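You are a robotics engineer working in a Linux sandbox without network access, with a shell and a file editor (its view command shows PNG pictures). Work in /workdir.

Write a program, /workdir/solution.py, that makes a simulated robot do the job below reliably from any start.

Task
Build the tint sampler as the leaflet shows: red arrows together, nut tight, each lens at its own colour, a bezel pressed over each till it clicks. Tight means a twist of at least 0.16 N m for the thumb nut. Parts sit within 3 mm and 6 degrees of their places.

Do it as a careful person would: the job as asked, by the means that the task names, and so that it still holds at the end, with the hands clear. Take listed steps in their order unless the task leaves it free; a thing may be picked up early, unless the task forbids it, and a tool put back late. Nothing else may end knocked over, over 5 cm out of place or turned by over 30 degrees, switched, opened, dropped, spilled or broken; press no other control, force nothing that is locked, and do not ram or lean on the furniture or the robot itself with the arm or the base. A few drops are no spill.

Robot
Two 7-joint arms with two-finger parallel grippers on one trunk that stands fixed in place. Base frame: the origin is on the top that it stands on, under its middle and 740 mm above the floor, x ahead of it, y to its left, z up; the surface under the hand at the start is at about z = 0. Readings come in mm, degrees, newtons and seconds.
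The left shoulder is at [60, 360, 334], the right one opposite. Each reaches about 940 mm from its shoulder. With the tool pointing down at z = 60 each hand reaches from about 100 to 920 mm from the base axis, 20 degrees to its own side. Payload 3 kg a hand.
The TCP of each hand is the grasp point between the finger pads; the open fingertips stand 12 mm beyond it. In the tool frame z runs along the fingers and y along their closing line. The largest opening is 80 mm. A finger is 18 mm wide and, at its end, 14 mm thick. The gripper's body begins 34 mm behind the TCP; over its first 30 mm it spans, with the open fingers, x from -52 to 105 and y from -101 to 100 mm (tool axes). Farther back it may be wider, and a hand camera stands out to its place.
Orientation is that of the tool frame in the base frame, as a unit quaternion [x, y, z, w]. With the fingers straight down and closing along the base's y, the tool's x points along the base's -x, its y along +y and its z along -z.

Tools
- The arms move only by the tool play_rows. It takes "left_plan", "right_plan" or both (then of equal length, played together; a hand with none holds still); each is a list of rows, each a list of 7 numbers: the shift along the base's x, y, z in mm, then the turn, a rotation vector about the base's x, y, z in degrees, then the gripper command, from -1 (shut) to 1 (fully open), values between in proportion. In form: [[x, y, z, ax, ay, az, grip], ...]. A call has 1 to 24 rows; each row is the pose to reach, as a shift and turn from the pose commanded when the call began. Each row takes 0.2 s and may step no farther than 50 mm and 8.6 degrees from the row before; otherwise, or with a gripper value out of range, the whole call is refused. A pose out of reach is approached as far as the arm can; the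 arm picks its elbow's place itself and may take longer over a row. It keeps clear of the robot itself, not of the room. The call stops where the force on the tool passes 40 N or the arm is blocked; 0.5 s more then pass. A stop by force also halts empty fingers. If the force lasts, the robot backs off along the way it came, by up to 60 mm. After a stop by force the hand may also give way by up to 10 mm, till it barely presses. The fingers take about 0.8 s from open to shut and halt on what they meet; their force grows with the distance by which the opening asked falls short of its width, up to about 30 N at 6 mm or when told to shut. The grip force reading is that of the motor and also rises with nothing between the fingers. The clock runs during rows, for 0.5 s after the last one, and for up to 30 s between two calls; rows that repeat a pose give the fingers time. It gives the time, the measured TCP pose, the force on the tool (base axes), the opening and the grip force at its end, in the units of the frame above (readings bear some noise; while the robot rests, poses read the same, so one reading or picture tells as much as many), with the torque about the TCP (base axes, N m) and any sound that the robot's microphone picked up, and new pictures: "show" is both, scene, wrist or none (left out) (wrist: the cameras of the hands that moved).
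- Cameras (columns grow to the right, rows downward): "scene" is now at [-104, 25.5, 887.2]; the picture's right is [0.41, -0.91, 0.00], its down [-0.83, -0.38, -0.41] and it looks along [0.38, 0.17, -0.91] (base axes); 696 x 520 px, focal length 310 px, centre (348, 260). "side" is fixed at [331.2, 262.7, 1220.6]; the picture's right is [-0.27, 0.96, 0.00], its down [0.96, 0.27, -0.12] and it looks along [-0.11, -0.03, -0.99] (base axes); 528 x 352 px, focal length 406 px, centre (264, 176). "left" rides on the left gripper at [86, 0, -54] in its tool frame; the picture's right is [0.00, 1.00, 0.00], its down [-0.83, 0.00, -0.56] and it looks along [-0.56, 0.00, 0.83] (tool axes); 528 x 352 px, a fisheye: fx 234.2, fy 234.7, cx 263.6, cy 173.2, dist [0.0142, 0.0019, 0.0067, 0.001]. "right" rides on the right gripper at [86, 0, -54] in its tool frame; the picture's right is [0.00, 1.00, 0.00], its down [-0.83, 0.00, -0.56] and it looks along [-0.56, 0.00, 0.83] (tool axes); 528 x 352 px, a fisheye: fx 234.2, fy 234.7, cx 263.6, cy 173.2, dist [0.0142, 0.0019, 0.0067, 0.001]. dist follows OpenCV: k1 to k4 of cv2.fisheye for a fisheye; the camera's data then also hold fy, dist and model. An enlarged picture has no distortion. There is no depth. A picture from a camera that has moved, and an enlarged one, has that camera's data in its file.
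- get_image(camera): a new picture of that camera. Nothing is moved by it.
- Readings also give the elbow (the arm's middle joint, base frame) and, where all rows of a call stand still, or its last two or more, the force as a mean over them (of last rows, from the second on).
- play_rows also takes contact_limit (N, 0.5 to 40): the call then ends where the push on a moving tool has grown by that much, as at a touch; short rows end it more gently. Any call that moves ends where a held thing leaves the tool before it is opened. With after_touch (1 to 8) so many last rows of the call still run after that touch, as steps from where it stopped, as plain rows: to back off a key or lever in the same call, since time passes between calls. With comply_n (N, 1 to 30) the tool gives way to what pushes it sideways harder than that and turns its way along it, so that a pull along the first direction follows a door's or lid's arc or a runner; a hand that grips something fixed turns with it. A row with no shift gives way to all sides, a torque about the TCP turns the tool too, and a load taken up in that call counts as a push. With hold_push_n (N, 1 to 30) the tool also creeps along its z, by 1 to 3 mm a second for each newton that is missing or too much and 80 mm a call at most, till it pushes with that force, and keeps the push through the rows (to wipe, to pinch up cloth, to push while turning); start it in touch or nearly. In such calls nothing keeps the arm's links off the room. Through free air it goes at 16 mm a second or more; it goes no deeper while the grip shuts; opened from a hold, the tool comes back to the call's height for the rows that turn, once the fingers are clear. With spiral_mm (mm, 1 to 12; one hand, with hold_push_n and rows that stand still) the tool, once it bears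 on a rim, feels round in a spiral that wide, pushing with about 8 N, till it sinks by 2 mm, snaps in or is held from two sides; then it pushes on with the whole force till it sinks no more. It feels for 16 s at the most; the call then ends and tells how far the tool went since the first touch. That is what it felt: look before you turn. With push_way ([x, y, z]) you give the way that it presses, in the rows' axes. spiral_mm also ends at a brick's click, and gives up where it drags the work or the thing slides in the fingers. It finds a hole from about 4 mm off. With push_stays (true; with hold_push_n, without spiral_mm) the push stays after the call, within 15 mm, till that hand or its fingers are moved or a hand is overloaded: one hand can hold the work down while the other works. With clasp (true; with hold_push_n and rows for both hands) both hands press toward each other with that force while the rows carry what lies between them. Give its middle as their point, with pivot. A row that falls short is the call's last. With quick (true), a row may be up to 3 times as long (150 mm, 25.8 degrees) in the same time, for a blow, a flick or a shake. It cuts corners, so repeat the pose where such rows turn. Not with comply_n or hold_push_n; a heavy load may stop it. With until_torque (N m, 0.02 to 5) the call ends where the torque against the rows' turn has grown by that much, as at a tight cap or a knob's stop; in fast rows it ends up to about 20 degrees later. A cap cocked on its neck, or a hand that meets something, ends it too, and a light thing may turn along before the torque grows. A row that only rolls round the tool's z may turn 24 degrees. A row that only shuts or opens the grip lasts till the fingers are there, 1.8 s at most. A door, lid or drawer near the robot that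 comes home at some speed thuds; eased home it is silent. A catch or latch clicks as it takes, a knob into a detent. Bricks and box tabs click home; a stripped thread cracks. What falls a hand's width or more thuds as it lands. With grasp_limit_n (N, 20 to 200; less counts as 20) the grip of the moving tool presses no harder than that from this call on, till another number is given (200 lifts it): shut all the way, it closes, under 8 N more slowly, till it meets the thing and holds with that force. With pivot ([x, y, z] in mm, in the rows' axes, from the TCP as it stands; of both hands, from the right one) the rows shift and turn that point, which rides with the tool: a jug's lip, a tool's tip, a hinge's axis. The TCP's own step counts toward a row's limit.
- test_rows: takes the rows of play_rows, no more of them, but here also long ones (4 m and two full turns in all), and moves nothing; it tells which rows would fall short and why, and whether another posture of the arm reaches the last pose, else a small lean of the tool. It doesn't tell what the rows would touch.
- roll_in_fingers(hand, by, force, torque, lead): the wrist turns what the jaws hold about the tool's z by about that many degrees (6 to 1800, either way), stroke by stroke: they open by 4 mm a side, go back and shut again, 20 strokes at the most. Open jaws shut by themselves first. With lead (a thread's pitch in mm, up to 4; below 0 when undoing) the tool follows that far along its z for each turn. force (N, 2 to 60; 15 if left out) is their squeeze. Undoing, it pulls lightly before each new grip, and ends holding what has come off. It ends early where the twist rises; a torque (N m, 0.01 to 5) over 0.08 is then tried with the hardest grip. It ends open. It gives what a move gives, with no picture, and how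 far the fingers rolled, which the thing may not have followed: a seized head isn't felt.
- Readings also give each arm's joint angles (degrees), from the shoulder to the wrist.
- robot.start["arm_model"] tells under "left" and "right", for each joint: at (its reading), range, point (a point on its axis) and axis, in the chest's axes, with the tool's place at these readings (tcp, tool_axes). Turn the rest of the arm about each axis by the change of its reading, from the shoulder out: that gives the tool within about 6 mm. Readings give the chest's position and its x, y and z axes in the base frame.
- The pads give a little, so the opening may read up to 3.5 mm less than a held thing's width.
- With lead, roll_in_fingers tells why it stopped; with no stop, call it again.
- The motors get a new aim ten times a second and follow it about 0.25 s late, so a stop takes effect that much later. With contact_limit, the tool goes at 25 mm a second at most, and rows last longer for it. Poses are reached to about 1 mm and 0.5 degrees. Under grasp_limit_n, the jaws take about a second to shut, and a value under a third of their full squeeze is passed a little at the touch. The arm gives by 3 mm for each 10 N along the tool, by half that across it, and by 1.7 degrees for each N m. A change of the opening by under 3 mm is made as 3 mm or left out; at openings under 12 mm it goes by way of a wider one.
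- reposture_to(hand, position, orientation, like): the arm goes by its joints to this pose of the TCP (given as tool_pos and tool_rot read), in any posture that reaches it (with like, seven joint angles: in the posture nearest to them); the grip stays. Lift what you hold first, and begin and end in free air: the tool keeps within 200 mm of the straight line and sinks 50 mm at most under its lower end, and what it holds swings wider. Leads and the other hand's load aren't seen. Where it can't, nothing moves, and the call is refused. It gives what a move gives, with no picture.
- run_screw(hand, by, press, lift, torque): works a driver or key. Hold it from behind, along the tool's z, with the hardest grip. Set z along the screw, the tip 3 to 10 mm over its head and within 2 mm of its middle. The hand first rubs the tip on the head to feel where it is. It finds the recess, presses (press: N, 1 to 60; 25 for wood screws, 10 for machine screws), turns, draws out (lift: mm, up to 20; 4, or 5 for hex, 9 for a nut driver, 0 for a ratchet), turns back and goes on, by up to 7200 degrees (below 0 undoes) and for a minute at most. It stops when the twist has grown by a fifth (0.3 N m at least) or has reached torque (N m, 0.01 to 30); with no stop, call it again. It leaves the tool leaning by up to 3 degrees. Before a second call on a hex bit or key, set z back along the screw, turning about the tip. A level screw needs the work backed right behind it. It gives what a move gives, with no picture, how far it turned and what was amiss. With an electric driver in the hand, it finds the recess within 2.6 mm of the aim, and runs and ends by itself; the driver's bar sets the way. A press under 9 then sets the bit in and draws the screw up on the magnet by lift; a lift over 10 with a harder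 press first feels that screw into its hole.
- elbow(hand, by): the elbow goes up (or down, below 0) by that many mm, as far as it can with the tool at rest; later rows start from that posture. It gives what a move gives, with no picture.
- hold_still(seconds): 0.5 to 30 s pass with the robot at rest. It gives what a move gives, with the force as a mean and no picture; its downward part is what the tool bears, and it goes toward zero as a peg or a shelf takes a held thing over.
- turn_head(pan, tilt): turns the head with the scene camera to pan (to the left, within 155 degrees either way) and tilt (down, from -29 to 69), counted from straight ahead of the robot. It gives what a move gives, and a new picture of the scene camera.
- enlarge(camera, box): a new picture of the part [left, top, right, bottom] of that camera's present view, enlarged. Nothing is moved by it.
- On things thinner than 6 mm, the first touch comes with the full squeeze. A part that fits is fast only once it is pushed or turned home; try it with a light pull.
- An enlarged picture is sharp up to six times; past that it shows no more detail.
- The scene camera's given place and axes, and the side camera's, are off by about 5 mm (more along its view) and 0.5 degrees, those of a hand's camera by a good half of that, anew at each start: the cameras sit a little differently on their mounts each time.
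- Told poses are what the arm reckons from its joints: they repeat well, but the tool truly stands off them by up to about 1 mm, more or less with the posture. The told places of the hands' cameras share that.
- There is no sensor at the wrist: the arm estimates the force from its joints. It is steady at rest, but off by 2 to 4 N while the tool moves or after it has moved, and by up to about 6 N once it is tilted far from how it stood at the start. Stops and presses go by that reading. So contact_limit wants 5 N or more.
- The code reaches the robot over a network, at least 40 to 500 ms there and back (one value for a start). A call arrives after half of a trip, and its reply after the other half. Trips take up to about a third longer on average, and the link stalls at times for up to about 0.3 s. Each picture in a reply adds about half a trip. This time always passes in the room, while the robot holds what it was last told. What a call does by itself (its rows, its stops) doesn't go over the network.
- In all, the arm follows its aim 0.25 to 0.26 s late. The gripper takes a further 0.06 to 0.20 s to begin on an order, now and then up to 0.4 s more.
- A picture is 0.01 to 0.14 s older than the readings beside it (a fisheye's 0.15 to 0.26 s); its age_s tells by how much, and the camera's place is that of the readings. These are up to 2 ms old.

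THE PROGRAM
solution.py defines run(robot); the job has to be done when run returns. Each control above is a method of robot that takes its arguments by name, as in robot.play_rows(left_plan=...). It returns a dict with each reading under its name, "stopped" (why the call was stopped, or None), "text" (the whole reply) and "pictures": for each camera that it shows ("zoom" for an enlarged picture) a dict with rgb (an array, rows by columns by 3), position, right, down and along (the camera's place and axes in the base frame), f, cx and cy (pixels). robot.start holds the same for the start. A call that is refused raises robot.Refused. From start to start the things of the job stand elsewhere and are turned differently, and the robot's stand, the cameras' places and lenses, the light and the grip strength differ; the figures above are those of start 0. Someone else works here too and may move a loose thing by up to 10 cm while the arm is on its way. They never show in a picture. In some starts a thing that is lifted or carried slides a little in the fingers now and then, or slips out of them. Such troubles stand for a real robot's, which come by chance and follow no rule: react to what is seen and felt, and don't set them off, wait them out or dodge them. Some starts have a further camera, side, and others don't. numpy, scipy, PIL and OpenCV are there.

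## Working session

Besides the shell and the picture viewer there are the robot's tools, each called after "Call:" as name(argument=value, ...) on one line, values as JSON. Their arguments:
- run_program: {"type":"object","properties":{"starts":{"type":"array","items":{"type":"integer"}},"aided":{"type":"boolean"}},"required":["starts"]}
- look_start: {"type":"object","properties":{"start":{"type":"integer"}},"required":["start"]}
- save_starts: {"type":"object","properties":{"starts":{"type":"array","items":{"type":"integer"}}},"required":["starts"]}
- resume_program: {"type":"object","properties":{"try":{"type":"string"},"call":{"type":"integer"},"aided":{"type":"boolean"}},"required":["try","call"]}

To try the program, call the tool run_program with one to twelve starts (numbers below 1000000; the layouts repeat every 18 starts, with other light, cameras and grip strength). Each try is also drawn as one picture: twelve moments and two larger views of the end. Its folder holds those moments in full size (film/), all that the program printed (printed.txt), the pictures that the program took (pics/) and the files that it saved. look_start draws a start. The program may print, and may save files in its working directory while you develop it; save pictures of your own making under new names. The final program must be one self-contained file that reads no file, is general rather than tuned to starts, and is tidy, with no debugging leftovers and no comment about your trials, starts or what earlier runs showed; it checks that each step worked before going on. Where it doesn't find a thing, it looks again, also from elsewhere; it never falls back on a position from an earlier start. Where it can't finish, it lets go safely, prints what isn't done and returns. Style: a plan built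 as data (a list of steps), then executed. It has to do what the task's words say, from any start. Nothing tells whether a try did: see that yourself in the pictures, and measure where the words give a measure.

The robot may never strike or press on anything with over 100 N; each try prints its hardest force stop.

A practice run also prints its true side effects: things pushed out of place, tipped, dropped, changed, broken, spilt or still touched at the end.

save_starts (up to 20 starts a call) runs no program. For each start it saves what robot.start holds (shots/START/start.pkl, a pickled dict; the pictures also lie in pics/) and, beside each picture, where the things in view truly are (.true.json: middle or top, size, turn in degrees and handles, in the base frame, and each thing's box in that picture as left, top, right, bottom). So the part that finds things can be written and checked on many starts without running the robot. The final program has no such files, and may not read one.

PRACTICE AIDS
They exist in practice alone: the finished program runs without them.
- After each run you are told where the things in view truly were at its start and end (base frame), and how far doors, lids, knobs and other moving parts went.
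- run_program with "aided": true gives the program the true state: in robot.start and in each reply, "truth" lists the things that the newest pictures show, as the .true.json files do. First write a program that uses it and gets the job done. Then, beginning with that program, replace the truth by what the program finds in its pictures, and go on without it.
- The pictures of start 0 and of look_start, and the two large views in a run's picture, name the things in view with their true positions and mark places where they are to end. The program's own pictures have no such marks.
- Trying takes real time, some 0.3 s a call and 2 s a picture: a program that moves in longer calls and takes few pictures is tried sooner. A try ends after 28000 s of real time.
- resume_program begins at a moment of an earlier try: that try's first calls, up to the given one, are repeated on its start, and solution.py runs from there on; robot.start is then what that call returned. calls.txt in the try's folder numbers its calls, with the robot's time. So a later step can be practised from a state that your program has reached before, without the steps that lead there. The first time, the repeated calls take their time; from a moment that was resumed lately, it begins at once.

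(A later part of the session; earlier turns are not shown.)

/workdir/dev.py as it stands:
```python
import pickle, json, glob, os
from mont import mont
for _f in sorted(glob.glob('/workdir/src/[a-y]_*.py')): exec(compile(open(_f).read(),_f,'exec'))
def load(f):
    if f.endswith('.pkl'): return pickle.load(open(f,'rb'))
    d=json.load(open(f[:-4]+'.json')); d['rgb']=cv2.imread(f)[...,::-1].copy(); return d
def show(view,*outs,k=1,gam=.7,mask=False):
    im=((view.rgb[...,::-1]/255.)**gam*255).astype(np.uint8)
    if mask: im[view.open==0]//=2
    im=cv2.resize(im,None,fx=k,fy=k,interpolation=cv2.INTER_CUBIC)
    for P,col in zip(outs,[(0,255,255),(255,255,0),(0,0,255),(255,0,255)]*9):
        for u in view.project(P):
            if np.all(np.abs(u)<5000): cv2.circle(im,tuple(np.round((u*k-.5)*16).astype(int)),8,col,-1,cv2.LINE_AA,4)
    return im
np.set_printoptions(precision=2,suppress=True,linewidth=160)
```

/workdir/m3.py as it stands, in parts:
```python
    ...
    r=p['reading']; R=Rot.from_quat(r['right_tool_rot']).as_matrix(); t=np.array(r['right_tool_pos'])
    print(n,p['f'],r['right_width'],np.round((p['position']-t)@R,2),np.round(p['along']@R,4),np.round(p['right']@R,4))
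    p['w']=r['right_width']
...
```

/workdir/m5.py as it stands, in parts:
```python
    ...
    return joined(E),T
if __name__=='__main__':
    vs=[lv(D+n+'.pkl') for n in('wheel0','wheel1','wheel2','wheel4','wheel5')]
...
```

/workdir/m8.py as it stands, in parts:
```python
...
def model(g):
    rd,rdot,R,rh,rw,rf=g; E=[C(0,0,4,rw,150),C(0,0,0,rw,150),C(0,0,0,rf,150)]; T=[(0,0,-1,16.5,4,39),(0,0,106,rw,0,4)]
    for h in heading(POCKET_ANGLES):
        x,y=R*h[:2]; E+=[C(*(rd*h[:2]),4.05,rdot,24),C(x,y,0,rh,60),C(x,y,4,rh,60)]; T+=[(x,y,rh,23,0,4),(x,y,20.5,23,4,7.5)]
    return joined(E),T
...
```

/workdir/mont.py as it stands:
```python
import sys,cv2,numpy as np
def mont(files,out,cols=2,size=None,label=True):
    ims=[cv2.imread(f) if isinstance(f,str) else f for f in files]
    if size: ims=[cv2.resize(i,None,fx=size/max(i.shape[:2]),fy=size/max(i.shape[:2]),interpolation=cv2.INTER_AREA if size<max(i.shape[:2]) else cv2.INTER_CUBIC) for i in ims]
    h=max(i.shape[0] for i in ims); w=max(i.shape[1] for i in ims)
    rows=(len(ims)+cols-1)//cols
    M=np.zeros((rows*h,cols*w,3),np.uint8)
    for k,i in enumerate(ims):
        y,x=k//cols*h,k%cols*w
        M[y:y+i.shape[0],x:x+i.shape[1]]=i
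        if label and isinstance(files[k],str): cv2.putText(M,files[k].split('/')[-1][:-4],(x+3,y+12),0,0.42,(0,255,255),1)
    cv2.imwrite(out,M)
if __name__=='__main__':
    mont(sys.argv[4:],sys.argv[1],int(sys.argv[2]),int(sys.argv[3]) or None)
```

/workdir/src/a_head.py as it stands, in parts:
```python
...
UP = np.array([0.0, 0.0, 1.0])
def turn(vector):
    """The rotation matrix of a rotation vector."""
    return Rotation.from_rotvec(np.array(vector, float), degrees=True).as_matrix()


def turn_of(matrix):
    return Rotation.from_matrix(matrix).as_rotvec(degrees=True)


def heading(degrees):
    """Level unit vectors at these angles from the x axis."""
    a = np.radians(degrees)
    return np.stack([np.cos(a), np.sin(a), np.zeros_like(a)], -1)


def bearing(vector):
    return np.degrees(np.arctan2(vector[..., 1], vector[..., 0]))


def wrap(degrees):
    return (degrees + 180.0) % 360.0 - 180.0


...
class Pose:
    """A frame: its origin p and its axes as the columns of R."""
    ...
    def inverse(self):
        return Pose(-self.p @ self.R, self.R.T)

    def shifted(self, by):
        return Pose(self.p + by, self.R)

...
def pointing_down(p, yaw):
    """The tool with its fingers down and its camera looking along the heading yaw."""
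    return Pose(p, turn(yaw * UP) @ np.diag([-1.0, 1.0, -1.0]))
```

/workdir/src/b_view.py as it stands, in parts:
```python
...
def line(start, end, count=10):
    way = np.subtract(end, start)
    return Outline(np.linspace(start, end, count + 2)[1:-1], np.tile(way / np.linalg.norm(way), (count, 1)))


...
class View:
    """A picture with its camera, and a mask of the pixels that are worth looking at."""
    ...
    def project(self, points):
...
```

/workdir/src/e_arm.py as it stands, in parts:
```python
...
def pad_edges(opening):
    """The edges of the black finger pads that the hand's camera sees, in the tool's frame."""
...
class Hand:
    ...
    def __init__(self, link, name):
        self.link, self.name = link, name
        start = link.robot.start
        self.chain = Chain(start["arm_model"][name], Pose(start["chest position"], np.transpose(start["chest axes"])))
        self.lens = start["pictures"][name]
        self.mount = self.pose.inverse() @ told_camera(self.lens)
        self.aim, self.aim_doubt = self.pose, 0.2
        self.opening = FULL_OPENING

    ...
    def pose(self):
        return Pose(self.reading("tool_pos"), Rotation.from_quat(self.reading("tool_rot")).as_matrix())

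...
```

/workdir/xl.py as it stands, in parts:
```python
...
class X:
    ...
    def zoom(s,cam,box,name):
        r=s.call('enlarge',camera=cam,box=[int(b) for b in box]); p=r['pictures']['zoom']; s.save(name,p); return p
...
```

```bash
cd /workdir; ls runs/016_start2/pics/*.png | head -3; cat > m10.py <<'EOF'
exec(open('/workdir/xcommon.py').read())
import glob
NOM=Pose([86.2,0,-53.8],turn([0,-34.22,0])@np.array([[0,-1,0],[1,0,0],[0,0,1.]]))
f6=sorted(glob.glob('runs/006_start2/pics/*zoom.png')); f16=sorted(glob.glob('runs/016_start2/pics/*zoom.png'))
ims=[]
for f in (f16[0],f6[3],f6[0]):
    v=View(load(f),NOM); tool=Pose([0,0,0])
    fits=[v.fit(pad_edges(80),tool,[3,3,3,.3,.3,.3],[2,1,.5,.3],tool.shifted(sh)) for sh in box((-3,0,3),(-3,0,3),(-3,0,3))]
    fits.sort(key=lambda f:-f.support)
    for b in fits[:6]: print((b.pose.inverse()@v.camera).p,turn_of(b.pose.R),b.support)
    print(); ims.append(show(v,fits[0].pose(pad_edges(80).points),k=3.4,gam=.45)[650:1250])
cv2.imwrite('v/a.png',np.vstack(ims))
EOF
python3 m10.py
```

```text
runs/016_start2/pics/106_zoom.png
runs/016_start2/pics/112_zoom.png
runs/016_start2/pics/115_zoom.png
[ 83.18   2.98 -53.56] [-0.01  0.01  0.02] 0.30526315789473685
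[ 85.49   3.19 -55.69] [ 0.03  0.   -0.02] 0.24
[ 87.47   3.25 -56.25] [ 0.01 -0.    0.  ] 0.22
[ 82.98   2.87 -56.61] [ 0.02 -0.01  0.  ] 0.22
[ 85.56   3.33 -54.56] [ 0.04  0.01 -0.02] 0.21428571428571427
[ 82.71  -0.15 -53.6 ] [-0.02  0.    0.01] 0.19

[ 84.04  -2.04 -54.11] [ 0.03  0.   -0.04] 0.88
[ 85.35  -1.23 -54.98] [-0.03  0.01  0.01] 0.81
[ 85.35  -1.23 -54.98] [-0.03  0.01  0.01] 0.81
[ 85.36  -1.23 -54.99] [-0.03  0.01  0.01] 0.81
[ 84.9   -2.63 -54.64] [ 0.    0.02 -0.02] 0.78
[ 84.9   -2.63 -54.64] [ 0.    0.02 -0.02] 0.78

[ 87.     0.39 -53.33] [ 0.05 -0.03 -0.05] 0.98
[ 87.     0.39 -53.33] [ 0.05 -0.03 -0.05] 0.98
[ 86.33   0.78 -52.89] [ 0.05 -0.   -0.02] 0.79
[ 87.03   0.39 -53.33] [ 0.05 -0.02 -0.05] 0.77
[ 83.19   2.74 -50.38] [ 0.03 -0.   -0.01] 0.71
[ 86.95   1.17 -53.27] [ 0.06 -0.02 -0.05] 0.57
```

View /workdir/v/a.png

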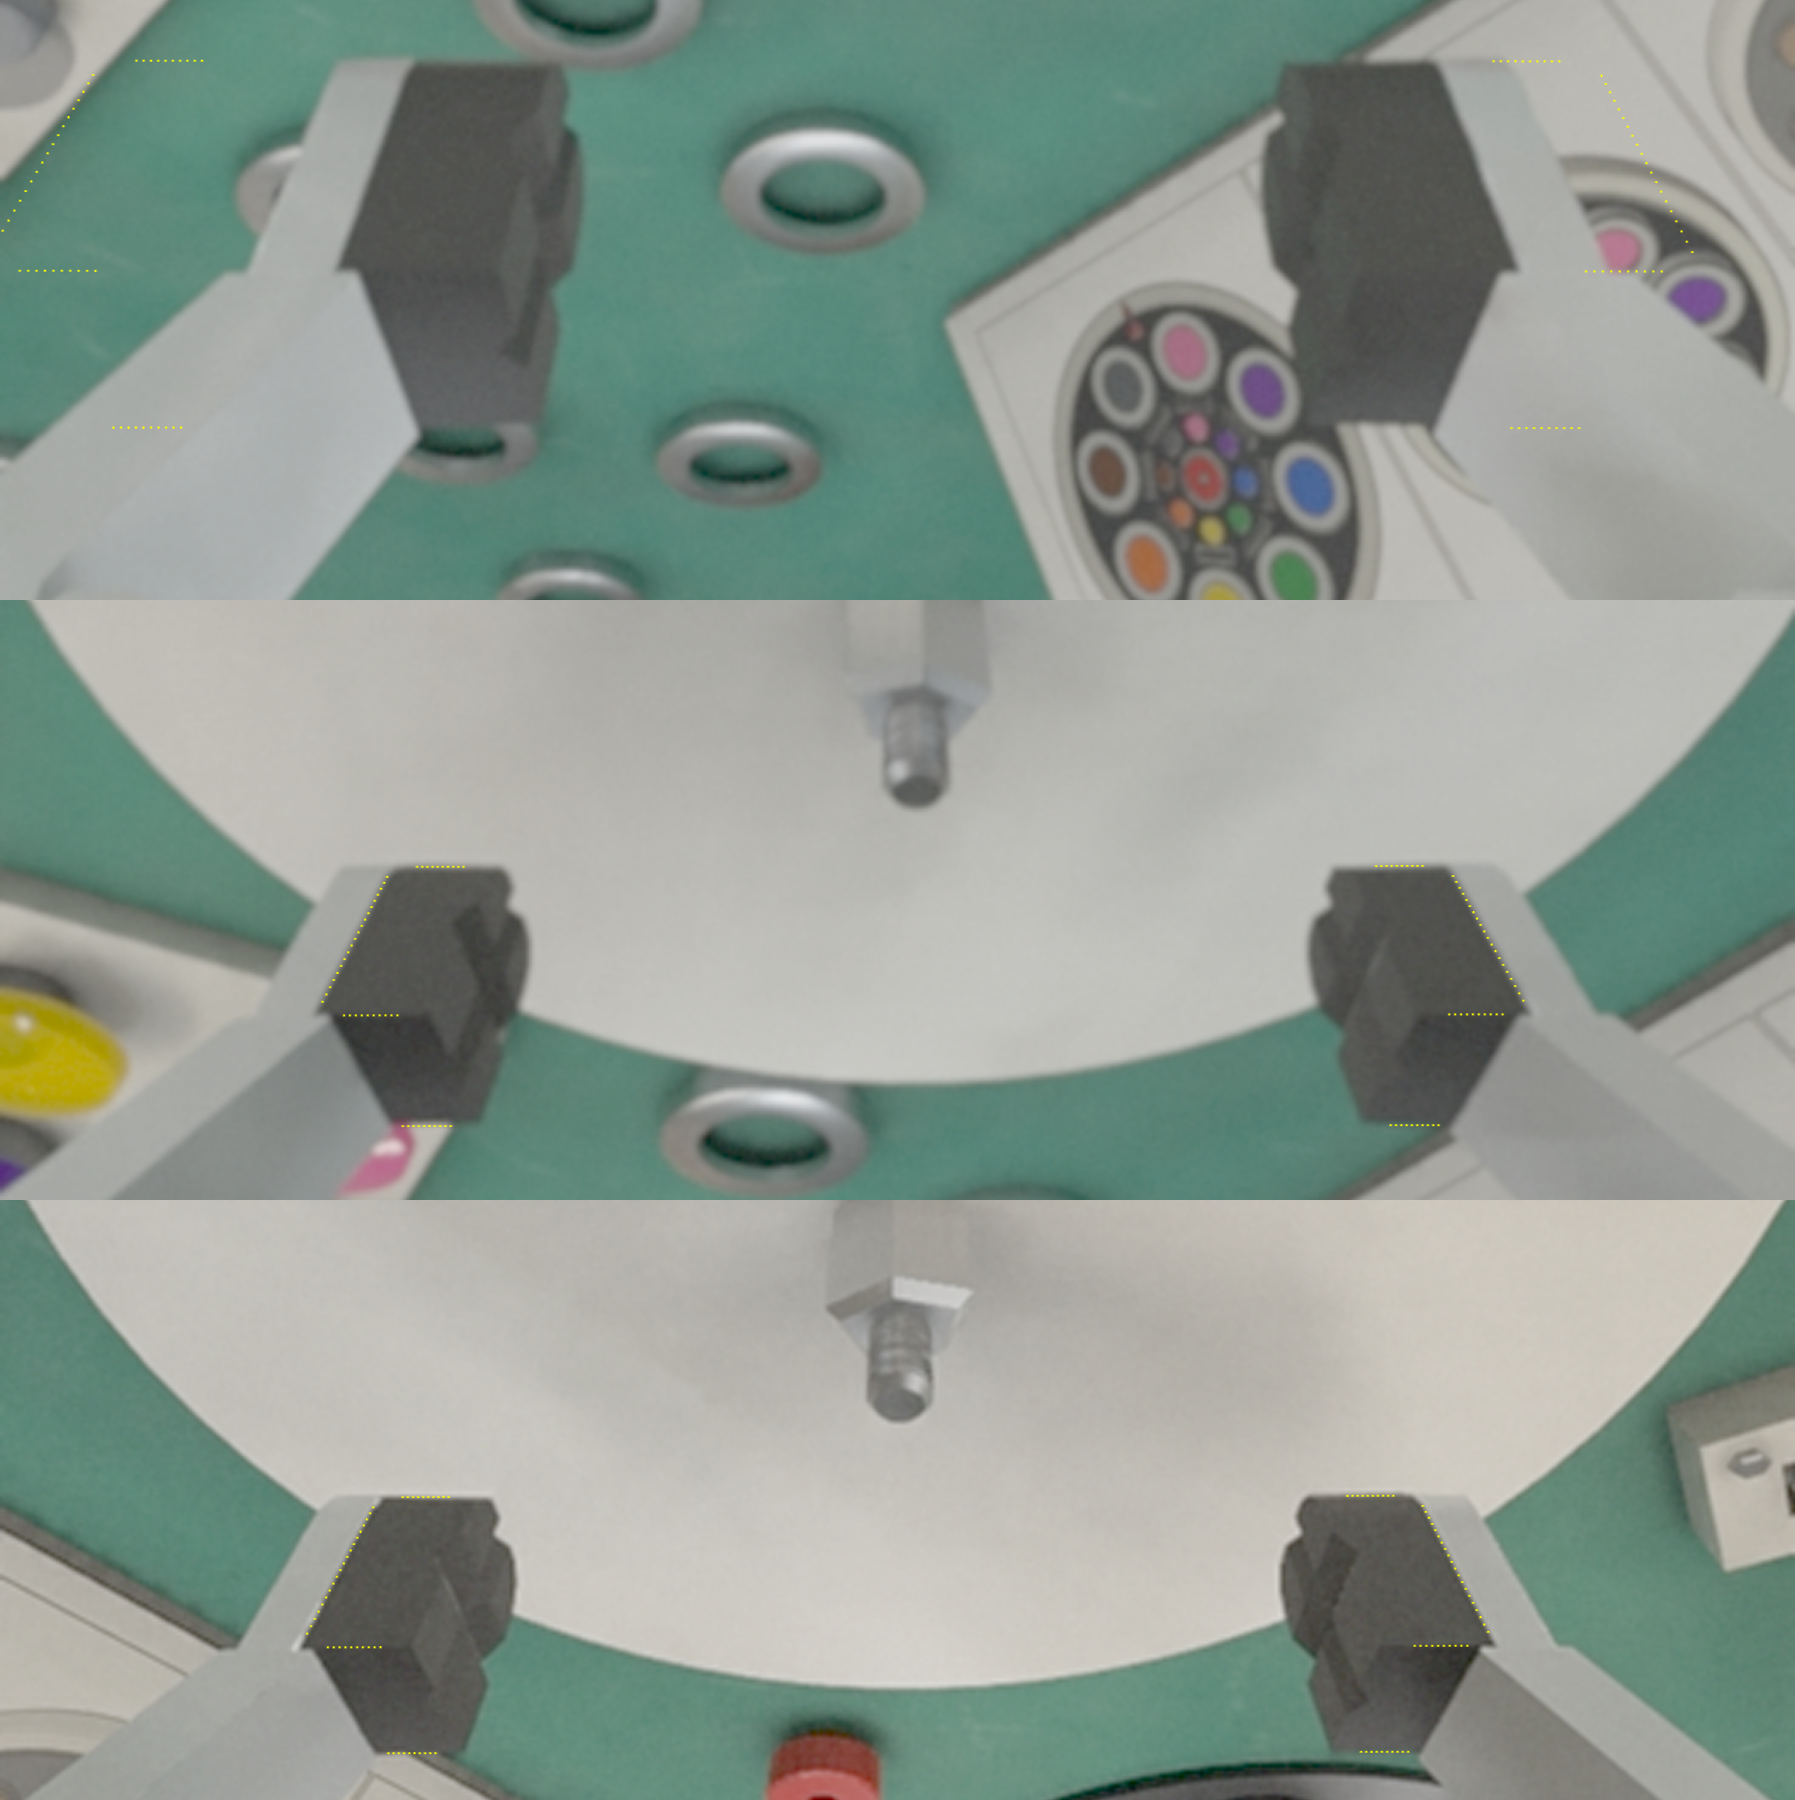

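```bash
cd /workdir; cat > m12.py <<'EOF'
from dev import *
def ortho(v,z=0,mm=2.5,x0=-250,x1=950,y0=-950,y1=950):
    X,Y=np.meshgrid(np.arange(x1,x0,-mm),np.arange(y1,y0,-mm),indexing='ij'); P=np.stack([X,Y,X*0+z],-1); U=v.project(P).astype(np.float32)
    return cv2.remap(v.rgb[...,::-1].astype(np.uint8),U[...,0]-.5,U[...,1]-.5,cv2.INTER_CUBIC)
if __name__=='__main__':
  for name,ids in(('a',range(9)),('b',range(9,18))):
    ims=[]
    for i in ids:
        s=load(f'shots/{i}/start.pkl'); im=ortho(View(s['pictures']['scene']),mm=3)
        for x in range(-200,950,200): cv2.line(im,(0,int((950-x)/3)),(8,int((950-x)/3)),(0,255,255)); cv2.putText(im,str(x),(10,int((950-x)/3)+4),0,.35,(0,255,255))
        for y in range(-800,900,200): cv2.putText(im,'|'+str(y),(int((950-y)/3),395),0,.35,(0,255,255))
        cv2.putText(im,str(i),(590,20),0,.7,(0,0,255),2); ims.append(im)
    cv2.imwrite(f'v/{name}.png',np.vstack([np.hstack(ims[k:k+3]) for k in(0,3,6)]))
EOF
python3 m12.py
```

```text
(no output)
```

View /workdir/v/a.png

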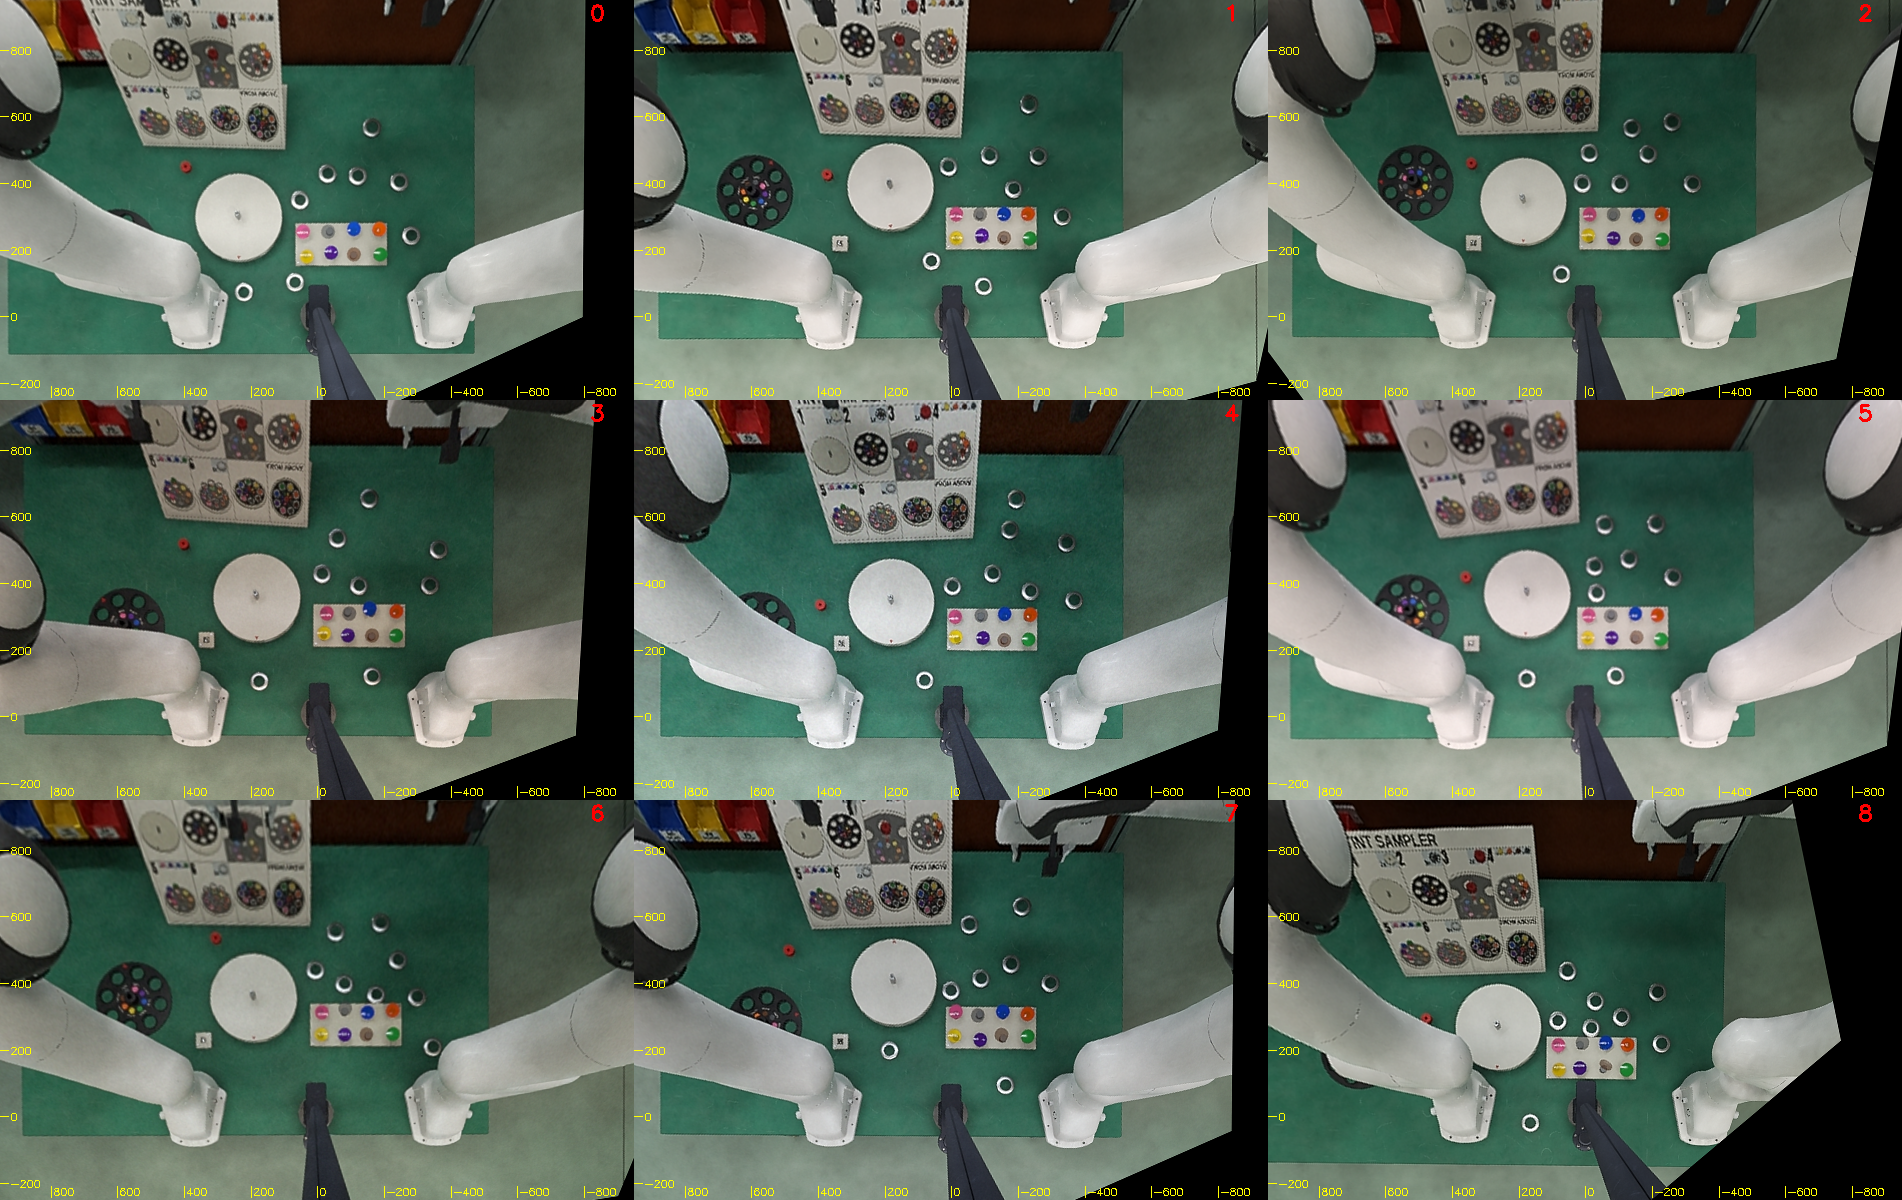

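View /workdir/v/b.png

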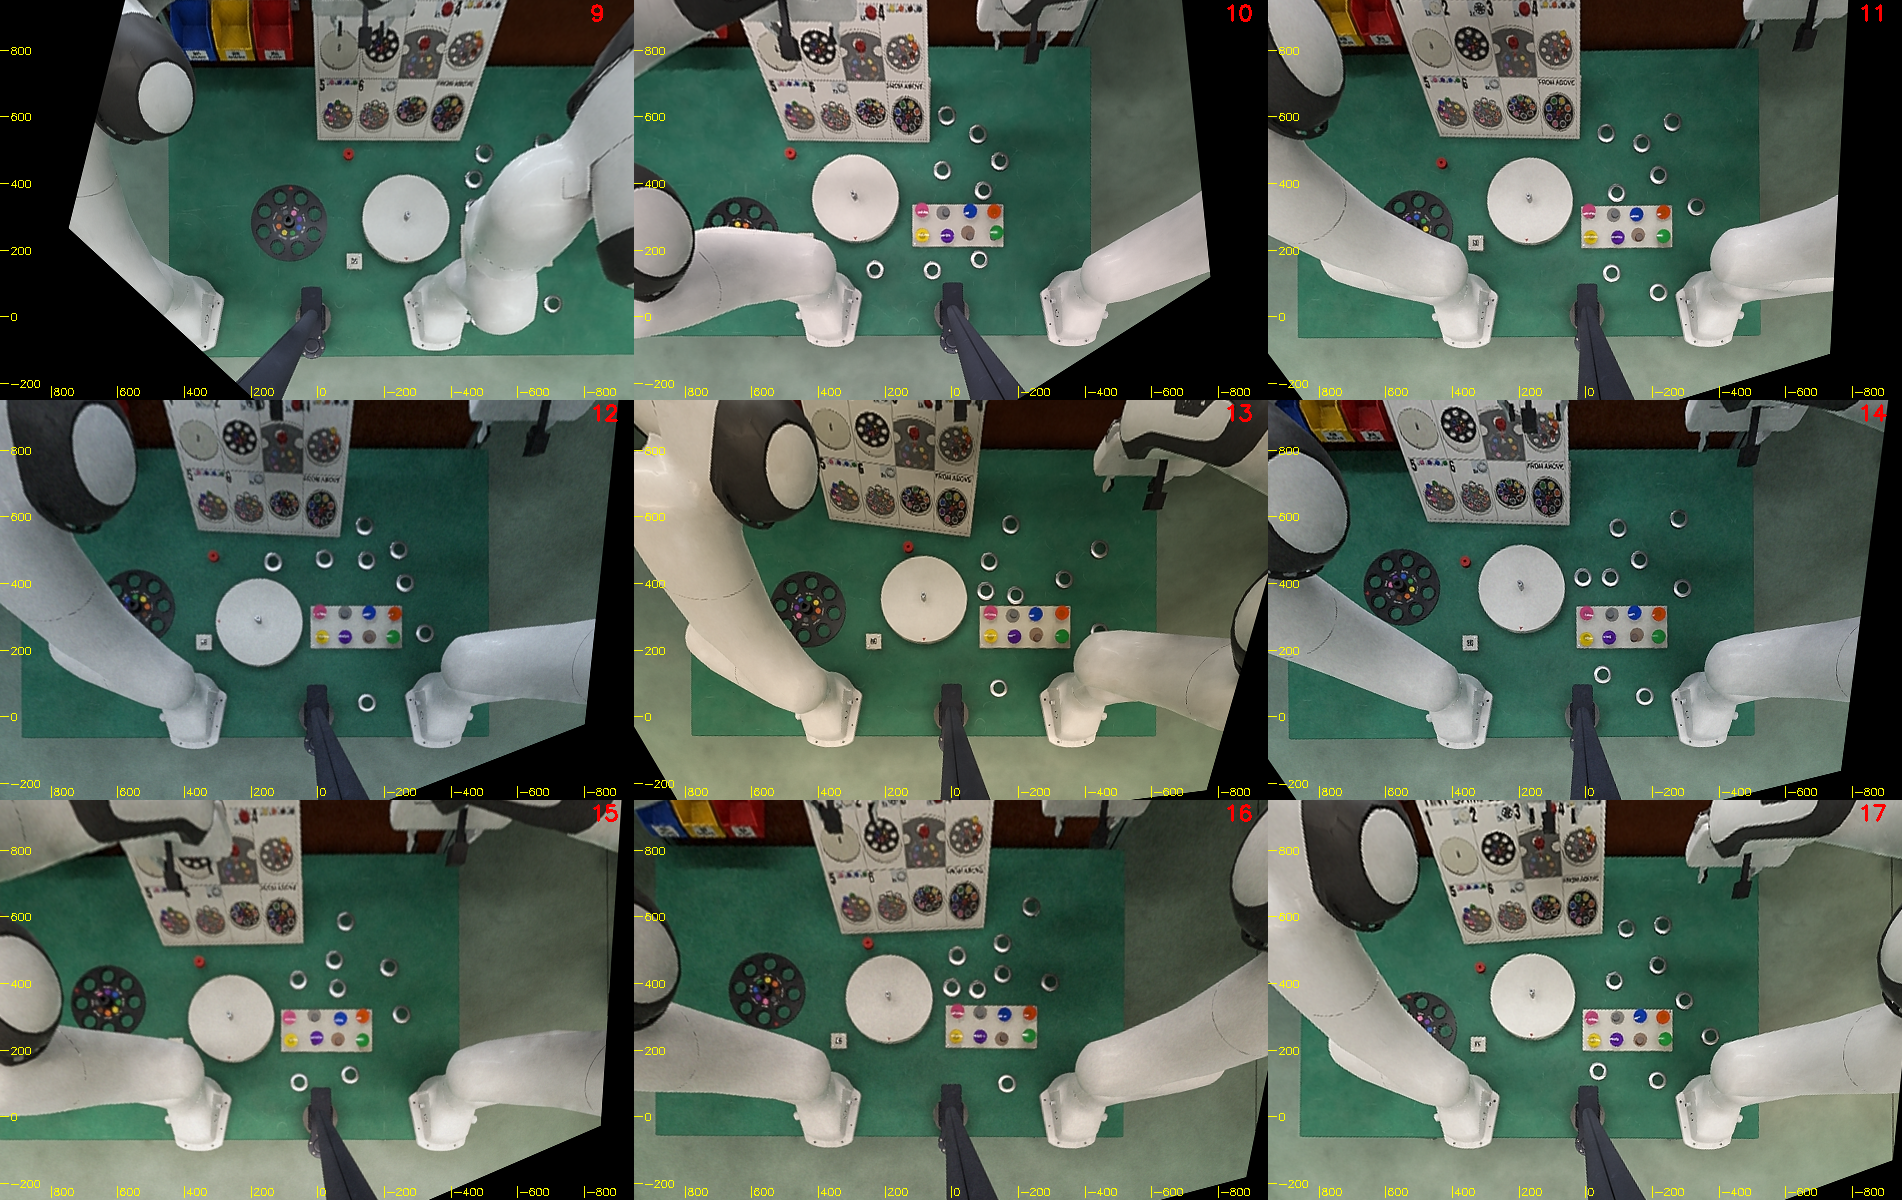

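```bash
cd /workdir; cat >> src/a_head.py <<'EOF'
def unit(vectors):
    return vectors / (np.linalg.norm(vectors, axis=-1, keepdims=True) + 1e-12)


def dot(a, b):
    return (a * b).sum(-1, keepdims=True)


def grid(xs, ys, zs):
    return np.array([[x, y, z] for x in xs for y in ys for z in zs], float)


EOF
cat > src/b_view.py <<'EOF'
# ---------------------------------------------------------------- pictures

Outline = namedtuple("Outline", "points tangents")
Fit = namedtuple("Fit", "pose support")


def circle(x, y, z, radius, step=2.0):
    angles = np.linspace(0, 360, int(np.clip(2 * np.pi * radius / step, 24, 180)), endpoint=False)
    return Outline([x, y, z] + radius * heading(angles), heading(angles + 90))


def line(start, end, count=20):
    return Outline(np.linspace(start, end, count), np.tile(unit(np.subtract(end, start)), (count, 1)))


def joined(outlines):
    return Outline(*(np.vstack(arrays) for arrays in zip(*outlines)))


def in_sight(outline, eye, tubes):
    """The part of an outline that upright tubes (x, y, inner and outer radius, foot, top) don't hide."""
    points = outline.points
    slope = (eye - points)[:, :2] / (eye - points)[:, 2:]
    seen = np.ones(len(points), bool)
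    for x, y, inner, outer, foot, top in tubes:
        start = points[:, :2] - [x, y]
        low, high = np.maximum(foot - points[:, 2], 0.3), top - points[:, 2]
        nearest = np.clip(-(start * slope).sum(1) / ((slope ** 2).sum(1) + 1e-9), low, high)
        radii = [np.linalg.norm(start + slope * rise[:, None], axis=1) for rise in (low, high, nearest)]
        seen &= (high < low) | (np.max(radii, 0) < inner) | (np.min(radii, 0) > outer)
    return Outline(points[seen], outline.tangents[seen])


def thin_edges(rgb, blur):
    """Edges one pixel wide, as complex numbers of doubled angle whose size nears 1 on a clear edge."""
    smooth = cv2.GaussianBlur(rgb, (0, 0), blur)
    slope = (cv2.Sobel(smooth, cv2.CV_32F, 1, 0) + 1j * cv2.Sobel(smooth, cv2.CV_32F, 0, 1)) * blur / 8
    doubled = (slope ** 2).sum(2)
    gradient = 100 * np.sqrt(doubled)
    ridge = cv2.Canny(gradient.real.astype(np.int16), gradient.imag.astype(np.int16), 50, 70, L2gradient=True) > 0
    return ridge * doubled / (np.abs(doubled) + (0.04 * (smooth.mean(2) + 16)) ** 2)


def widened(edges, width):
    """Thin edges spread out to this many pixels."""
    real, imaginary = (cv2.GaussianBlur(part.astype(np.float32), (0, 0), width) for part in (edges.real, edges.imag))
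    field = (real + 1j * imaginary) * width * np.sqrt(2 * np.pi)
    return field / np.maximum(1, np.abs(field))


def told_camera(picture):
    axes = np.column_stack([picture["right"], picture["down"], picture["along"]])
    return Pose(picture["position"], Rotation.from_matrix(axes).as_matrix())


class View:
    """A picture with its camera, and a mask of the pixels that are worth looking at."""

    def __init__(self, picture, camera):
        self.rgb = np.asarray(picture["rgb"], np.float32)
        self.camera = camera
        self.focal = np.array([picture["f"], picture.get("fy", picture["f"])])
        self.centre = np.array([picture["cx"], picture["cy"]])
        self.fisheye = picture.get("dist")
        self.size = np.array(self.rgb.shape[1::-1])
        self.open = np.ones(self.rgb.shape[:2], np.uint8)
        if self.fisheye is not None:
            rows, columns = np.indices(self.open.shape)
            self.open[np.hypot(columns - self.centre[0], rows - self.centre[1]) > 1.08 * self.focal[0]] = 0

    def project(self, points):
        local = (np.asarray(points, float) - self.camera.p) @ self.camera.R
        if self.fisheye is None:
            return local[..., :2] / np.maximum(local[..., 2:], 1.0) * self.focal + self.centre
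        off = np.linalg.norm(local[..., :2], axis=-1, keepdims=True) + 1e-9
        angle = np.arctan2(off, local[..., 2:])
        bent = angle * np.polyval([*self.fisheye[::-1], 1.0], angle ** 2)
        return local[..., :2] / off * bent * self.focal + self.centre

    def scale(self, points):
        """Pixels for each mm at these points."""
        return self.focal[0] / np.linalg.norm(np.asarray(points) - self.camera.p, axis=-1)

    def hide(self, points):
        """Masks the convex body with these corners."""
        hull = cv2.convexHull(np.clip(self.project(points), -8000, 8000).astype(np.int32))
        cv2.fillConvexPoly(self.open, hull, 0)

    def shows(self, pixels):
        inside = ((pixels > 3) & (pixels < self.size - 3)).all(-1)
        at = np.clip(pixels, 0, self.size - 1).astype(int)
        return inside & (self.open[at[..., 1], at[..., 0]] > 0)

    def sample(self, pixels):
        at = [pixels[..., 1] - 0.5, pixels[..., 0] - 0.5]
        return np.stack([map_coordinates(self.rgb[..., k], at, order=1, mode="nearest") for k in range(3)], -1)

    def colours(self, points):
        """The colours at those of the points that are in the picture."""
        pixels = self.project(points)
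        return self.sample(pixels[self.shows(pixels)])

    def trace(self, outline, pose):
        """An outline in the picture: its pixels and their normals."""
        pixels = self.project(pose(outline.points))
        along = unit(self.project(pose(outline.points + 0.1 * outline.tangents)) - pixels)
        return pixels, along[:, ::-1] * [1, -1]

    def edges(self, pixels, normals, reach):
        """The clearest edge within reach (pixels) across each point: its pixel and its contrast."""
        steps = np.arange(-np.ceil(reach.max()) - 3, np.ceil(reach.max()) + 3.1, 0.5)
        across = pixels[:, None] + steps[:, None] * normals[:, None]
        along = normals[:, None, ::-1] * [1, -1]
        profiles = np.mean([self.sample(across + k * along) for k in (-2.4, -1.2, 0, 1.2, 2.4)], 0)
        slope = np.linalg.norm(gaussian_filter1d(profiles, 2.0, axis=1, order=1, mode="nearest"), axis=2)
        before, here, after = slope[:, :-2], slope[:, 1:-1], slope[:, 2:]
        off = steps[1:-1] / reach[:, None]
        merit = here * (here >= before) * (here > after) * (np.abs(off) <= 1) * (1 - 0.6 * off ** 2)
        rows, best = np.arange(len(pixels)), merit.argmax(1)
        before, here, after = before[rows, best], here[rows, best], after[rows, best]
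        shift = steps[1:-1][best] + 0.25 * (before - after) / np.minimum(before - 2 * here + after, -1e-9)
        found = merit[rows, best] > 0
        return pixels + (shift * found)[:, None] * normals, found * here / (profiles[rows, best + 1].mean(1) + 16)

    def refine(self, outline, guess, spread, change):
        """Moves a pose, from a first change of the guess, till its outline lies on the picture's edges."""
        def moved(change):
            return guess @ Pose(change[:3], turn(change[3:]))

        stiffness = np.diag(1 / np.square(spread))
        for reach in (0.8, 0.6, 0.4):
            pixels, normals = self.trace(outline, moved(change))
            width = np.maximum(reach * self.scale(moved(change)(outline.points)), 1.5)
            seen = self.shows(pixels + normals * width[:, None]) & self.shows(pixels - normals * width[:, None])
            if seen.sum() < 20:
                return Fit(guess, 0.0)
            points, normals, width = outline.points[seen], normals[seen], width[seen]
            edges, contrast = self.edges(pixels[seen], normals, width)
            trust = np.clip((contrast - 0.006) / 0.02, 0, 1)

            def misses(change):
                return ((self.project(moved(change)(points)) - edges) * normals).sum(1)

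            slopes = np.column_stack([(misses(change + 0.01 * e) - misses(change)) / 0.01 for e in np.eye(6)])
            for _ in range(4):
                miss = misses(change)
                weight = 0.25 * trust / (1 + (miss / (0.5 * width)) ** 2) ** 2
                change = change - np.linalg.solve(slopes.T @ (slopes * weight[:, None]) + stiffness,
                                                  slopes.T @ (miss * weight) + stiffness @ change)
        return Fit(moved(change), float(np.mean((trust > 0.2) & (np.abs(misses(change)) < 0.6 * width))))

    def locate(self, shape, guess, spread):
        """Fits a shape to the picture; the support is the share of its visible outline that lies on edges.

        spread holds the expected errors of the guess: three shifts and three turns in its own axes.
        """
        outline = in_sight(shape.outline, guess.inverse()(self.camera.p), shape.tubes)
        pixels, normals = self.trace(outline, guess)
        seen = np.flatnonzero(self.shows(pixels))
        if len(seen) < 20:
            return Fit(guess, 0.0)
        seen = seen[::1 + len(seen) // 200]
        facing = (normals[seen, 0] - 1j * normals[seen, 1]) ** 2
        scale = np.median(self.scale(guess(outline.points[seen])))
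        edges = thin_edges(self.rgb, np.clip(0.35 * scale, 1.0, 1.8)) * self.open
        lever = np.repeat([1.0, np.degrees(1 / shape.radius)], 3)
        random = np.random.default_rng(0)
        changes = random.normal(size=(2400, 6)) * spread
        for tolerance in (1.2, 0.6, 0.3):
            turns = guess.R @ turn(changes[:, 3:])
            pixels = self.project(outline.points[seen] @ turns.transpose(0, 2, 1) + guess(changes[:, None, :3]))
            at = np.clip(pixels, 0, self.size - 1).astype(int)
            field = widened(edges, max(0.8, tolerance * scale))
            scores = (field[at[..., 1], at[..., 0]] * facing).real.mean(1) - 0.004 * ((changes / spread) ** 2).sum(1)
            best = changes[np.argsort(-scores)[:40]]
            jitter = np.minimum(0.5 * np.asarray(spread), 0.6 * tolerance * lever)
            changes = np.repeat(best, 20, 0) + random.normal(size=(800, 6)) * jitter
        return max((self.refine(outline, guess, spread, change) for change in best[:12:4]), key=lambda fit: fit.support)


EOF
cat > src/e_arm.py <<'EOF'
# ---------------------------------------------------------------- the arms

TIP = 11.5  # from the grasp point to the fingertips
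FULL_OPENING = 80.0
ROW_SHIFT, ROW_TURN, ROW_ROLL, ROWS = 40.0, 8.0, 23.0, 24
SWINGS = np.arange(-165.0, 166.0, 15.0)


def spin(axis, degrees):
    """Rotation matrices about one axis by each of the angles."""
    cross = np.cross(np.eye(3), axis)
    a = np.radians(degrees)[:, None, None]
    return np.eye(3) + np.sin(a) * cross + (1 - np.cos(a)) * (cross @ cross)


def angle_between(a, b):
    return np.arccos(np.clip(unit(a) @ unit(b), -1, 1))


class Chain:
    """An arm's kinematics, for many postures at once.

    The wrist sits to one side of the tool's axis. Its swing round that axis, which is 0 with the wrist
    between the tool and the shoulder, picks one of the postures that reach a pose.
    """

    def __init__(self, model, chest):
        self.zero, self.range = np.array(model["at"]), np.array(model["range"])
        self.points = chest(model["point"])
        self.axes = unit(np.array(model["axis"]) @ chest.R.T)
        self.tool = chest @ Pose(model["tcp"], Rotation.from_matrix(np.transpose(model["tool_axes"])).as_matrix())
        self.shoulder, _, upper_end, elbow, wrist = self.points[:5]
        down = self.tool.R[:, 2]
        self.drop = (self.tool.p - wrist) @ down
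        aside = self.tool.p - wrist - self.drop * down
        self.offset = np.linalg.norm(aside)
        self.bones = np.linalg.norm([elbow - self.shoulder, wrist - elbow], axis=1)
        hinge = np.cross(upper_end - self.shoulder, elbow - upper_end)
        senses = np.array([UP, hinge, upper_end - self.shoulder, hinge, wrist - elbow, np.cross(aside, down), down])
        self.directions = np.vstack([self.axes * np.sign(dot(self.axes, senses)), self.tool.R[:, 0]])
        self.bends = angle_between(self.directions[2], elbow - self.shoulder), \
            angle_between(self.directions[4], wrist - elbow)

    def forward(self, postures):
        """The joints' points and directions, and the tool's place and axes."""
        R, p = np.tile(np.eye(3), (len(postures), 1, 1)), np.zeros((len(postures), 3))
        points, directions = [], []
        for point, axis, direction, change in zip(self.points, self.axes, self.directions, (postures - self.zero).T):
            points.append(R @ point + p)
            directions.append(R @ direction)
            R = R @ spin(axis, change)
            p = points[-1] - R @ point
        return np.stack(points, 1), np.stack(directions, 1), R @ self.tool.p + p, R @ self.tool.R

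    def solve(self, places, yaws, swings):
        """The postures that point the tool down at these places; NaN where there is none."""
        places, yaws, swings = np.broadcast_arrays(np.atleast_2d(places), np.c_[yaws], np.c_[swings])
        outward = heading(bearing(places - self.shoulder) + swings[:, 0])
        across = np.cross(UP, outward)
        span = places + self.drop * UP - self.offset * outward - self.shoulder
        length, along = np.linalg.norm(span, axis=1, keepdims=True), unit(span)
        upper, lower = self.bones
        with np.errstate(invalid="ignore", divide="ignore"):
            rise = np.arccos((upper ** 2 + length ** 2 - lower ** 2) / (2 * upper * length)) + self.bends[0]
            fall = np.arccos((lower ** 2 + length ** 2 - upper ** 2) / (2 * lower * length)) + self.bends[1]
            side = unit(across - dot(across, along) * along)
            lean = dot(along, across) / np.tan(fall) / dot(side, across)
            top = np.cross(along, side)
            elbow = lean * side + np.sqrt(1 - lean ** 2) * top * np.sign(top[:, 2:])
        upper_arm, hinge = np.cos(rise) * along + np.sin(rise) * elbow, np.cross(elbow, along)
        pitch = unit(np.cross(UP, upper_arm))
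        wanted = [pitch * np.sign(dot(pitch, hinge)), upper_arm, hinge, np.cos(fall) * along - np.sin(fall) * elbow,
                  across, -UP, -heading(yaws[:, 0])]
        R, changes = np.tile(np.eye(3), (len(places), 1, 1)), []
        for axis, direction, want in zip(self.axes, self.directions[1:], wanted):
            have = R @ direction
            changes.append(np.degrees(np.arctan2(dot(R @ axis, np.cross(have, want)), dot(have, want)))[:, 0])
            R = R @ spin(axis, changes[-1])
        middle = self.range.mean(1)
        return middle + wrap(self.zero + np.transpose(changes) - middle)

    def slack(self, postures):
        """How far each joint is from its nearer end."""
        return np.nan_to_num(np.minimum(postures - self.range[:, 0], self.range[:, 1] - postures), nan=-90.0)


EOF
cat > m13.py <<'EOF'
from dev import *
s=load('shots/2/start.pkl')
for n in('left','right'):
    c=Chain(s['arm_model'][n],Pose(s['chest position'],np.transpose(s['chest axes']))); print(c.drop,c.offset,c.bones,np.degrees(c.bends))
    for r in (150,213,260,500):
      for z in (15,110):
        P=c.shoulder*[1,1,0]+r*heading(20 if n=='right' else -20)+z*UP
        Q=c.solve(P,30.,SWINGS); ok=c.slack(Q).min(1)>2
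        _,_,p,R=c.forward(Q[ok]); print(n,r,z,SWINGS[ok],np.abs(p-P).max(initial=0),np.abs(R-pointing_down(P,30).R).max(initial=0))
        if n=='right' and r in(150,213): print(Q[ok&(SWINGS>0)].round())
EOF
python3 m13.py
```

```text
207.05458849881276 87.9639550133311 [326.64 392.73] [14.63 12.13]
left 150 15 [-150. -135. -120.  120.  135.  150.] 0.1310554747356889 7.068539177975876e-05
left 150 110 [-150.  150.] 0.1227771480412514 6.33430464798707e-05
left 213 15 [-150. -135. -120. -105.   75.   90.  105.  120.  135.  150.] 0.13336999596640453 7.087254067328393e-05
left 213 110 [-150. -135. -120.  120.  135.  150.] 0.16053311537501713 5.139282114723481e-05
left 260 15 [-150. -135. -120. -105.  -60.  -45.   45.   60.   75.   90.  105.  120.  135.  150.] 0.13667835206564405 7.042130236677846e-05
left 260 110 [-150. -135.  135.  150.] 0.15280285444714536 5.7911873185985745e-05
left 500 15 [-45. -30. -15.   0.  15.  30.  45.] 0.11326511153325214 2.3094602383776943e-05
left 500 110 [-45. -30. -15.   0.  15.  30.  45.] 0.11218145768967247 1.648842504395546e-05
206.9736988024774 87.96850575075929 [326.61 392.78] [14.63 12.13]
right 150 15 [-150. -135. -120.  120.] 0.12599522728768875 2.1357063803869955e-05
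[[ -20.   17.   16.  170. -144.    8.  110.]]
right 150 110 [-150.] 0.10848223663643353 1.318957613362326e-05
[]
right 213 15 [-150. -135. -120. -105.  -90.  -75.   75.   90.  105.  120.] 0.1221721452075144 3.349886738913435e-05
[[ -66.   30.   52.  170. -111.   25.   65.]
 [ -31.   20.   25.  166. -116.    9.   80.]
 [  -7.   18.    6.  163. -126.    3.   95.]
 [   5.   19.   -2.  160. -136.   -1.  110.]]
right 213 110 [-150. -135. -120.  120.] 0.13965298073890153 1.0747513166663775e-05
[[ -77.  -20.   82.  164. -132.  -27.  110.]]
right 260 15 [-150. -135. -120. -105.  -90.  -75.  -60.  -45.   45.   60.   75.   90.  105.  120.] 0.12521904892560087 5.8340727384122925e-05
right 260 110 [-150. -135.] 0.13598202618629784 7.243625498398425e-06
right 500 15 [-45. -30. -15.   0.  15.  30.  45.] 0.07095367288127363 8.155640187989085e-05
right 500 110 [-45. -30. -15.   0.  15.  30.  45.] 0.06852771595981721 8.199413190931661e-05
```

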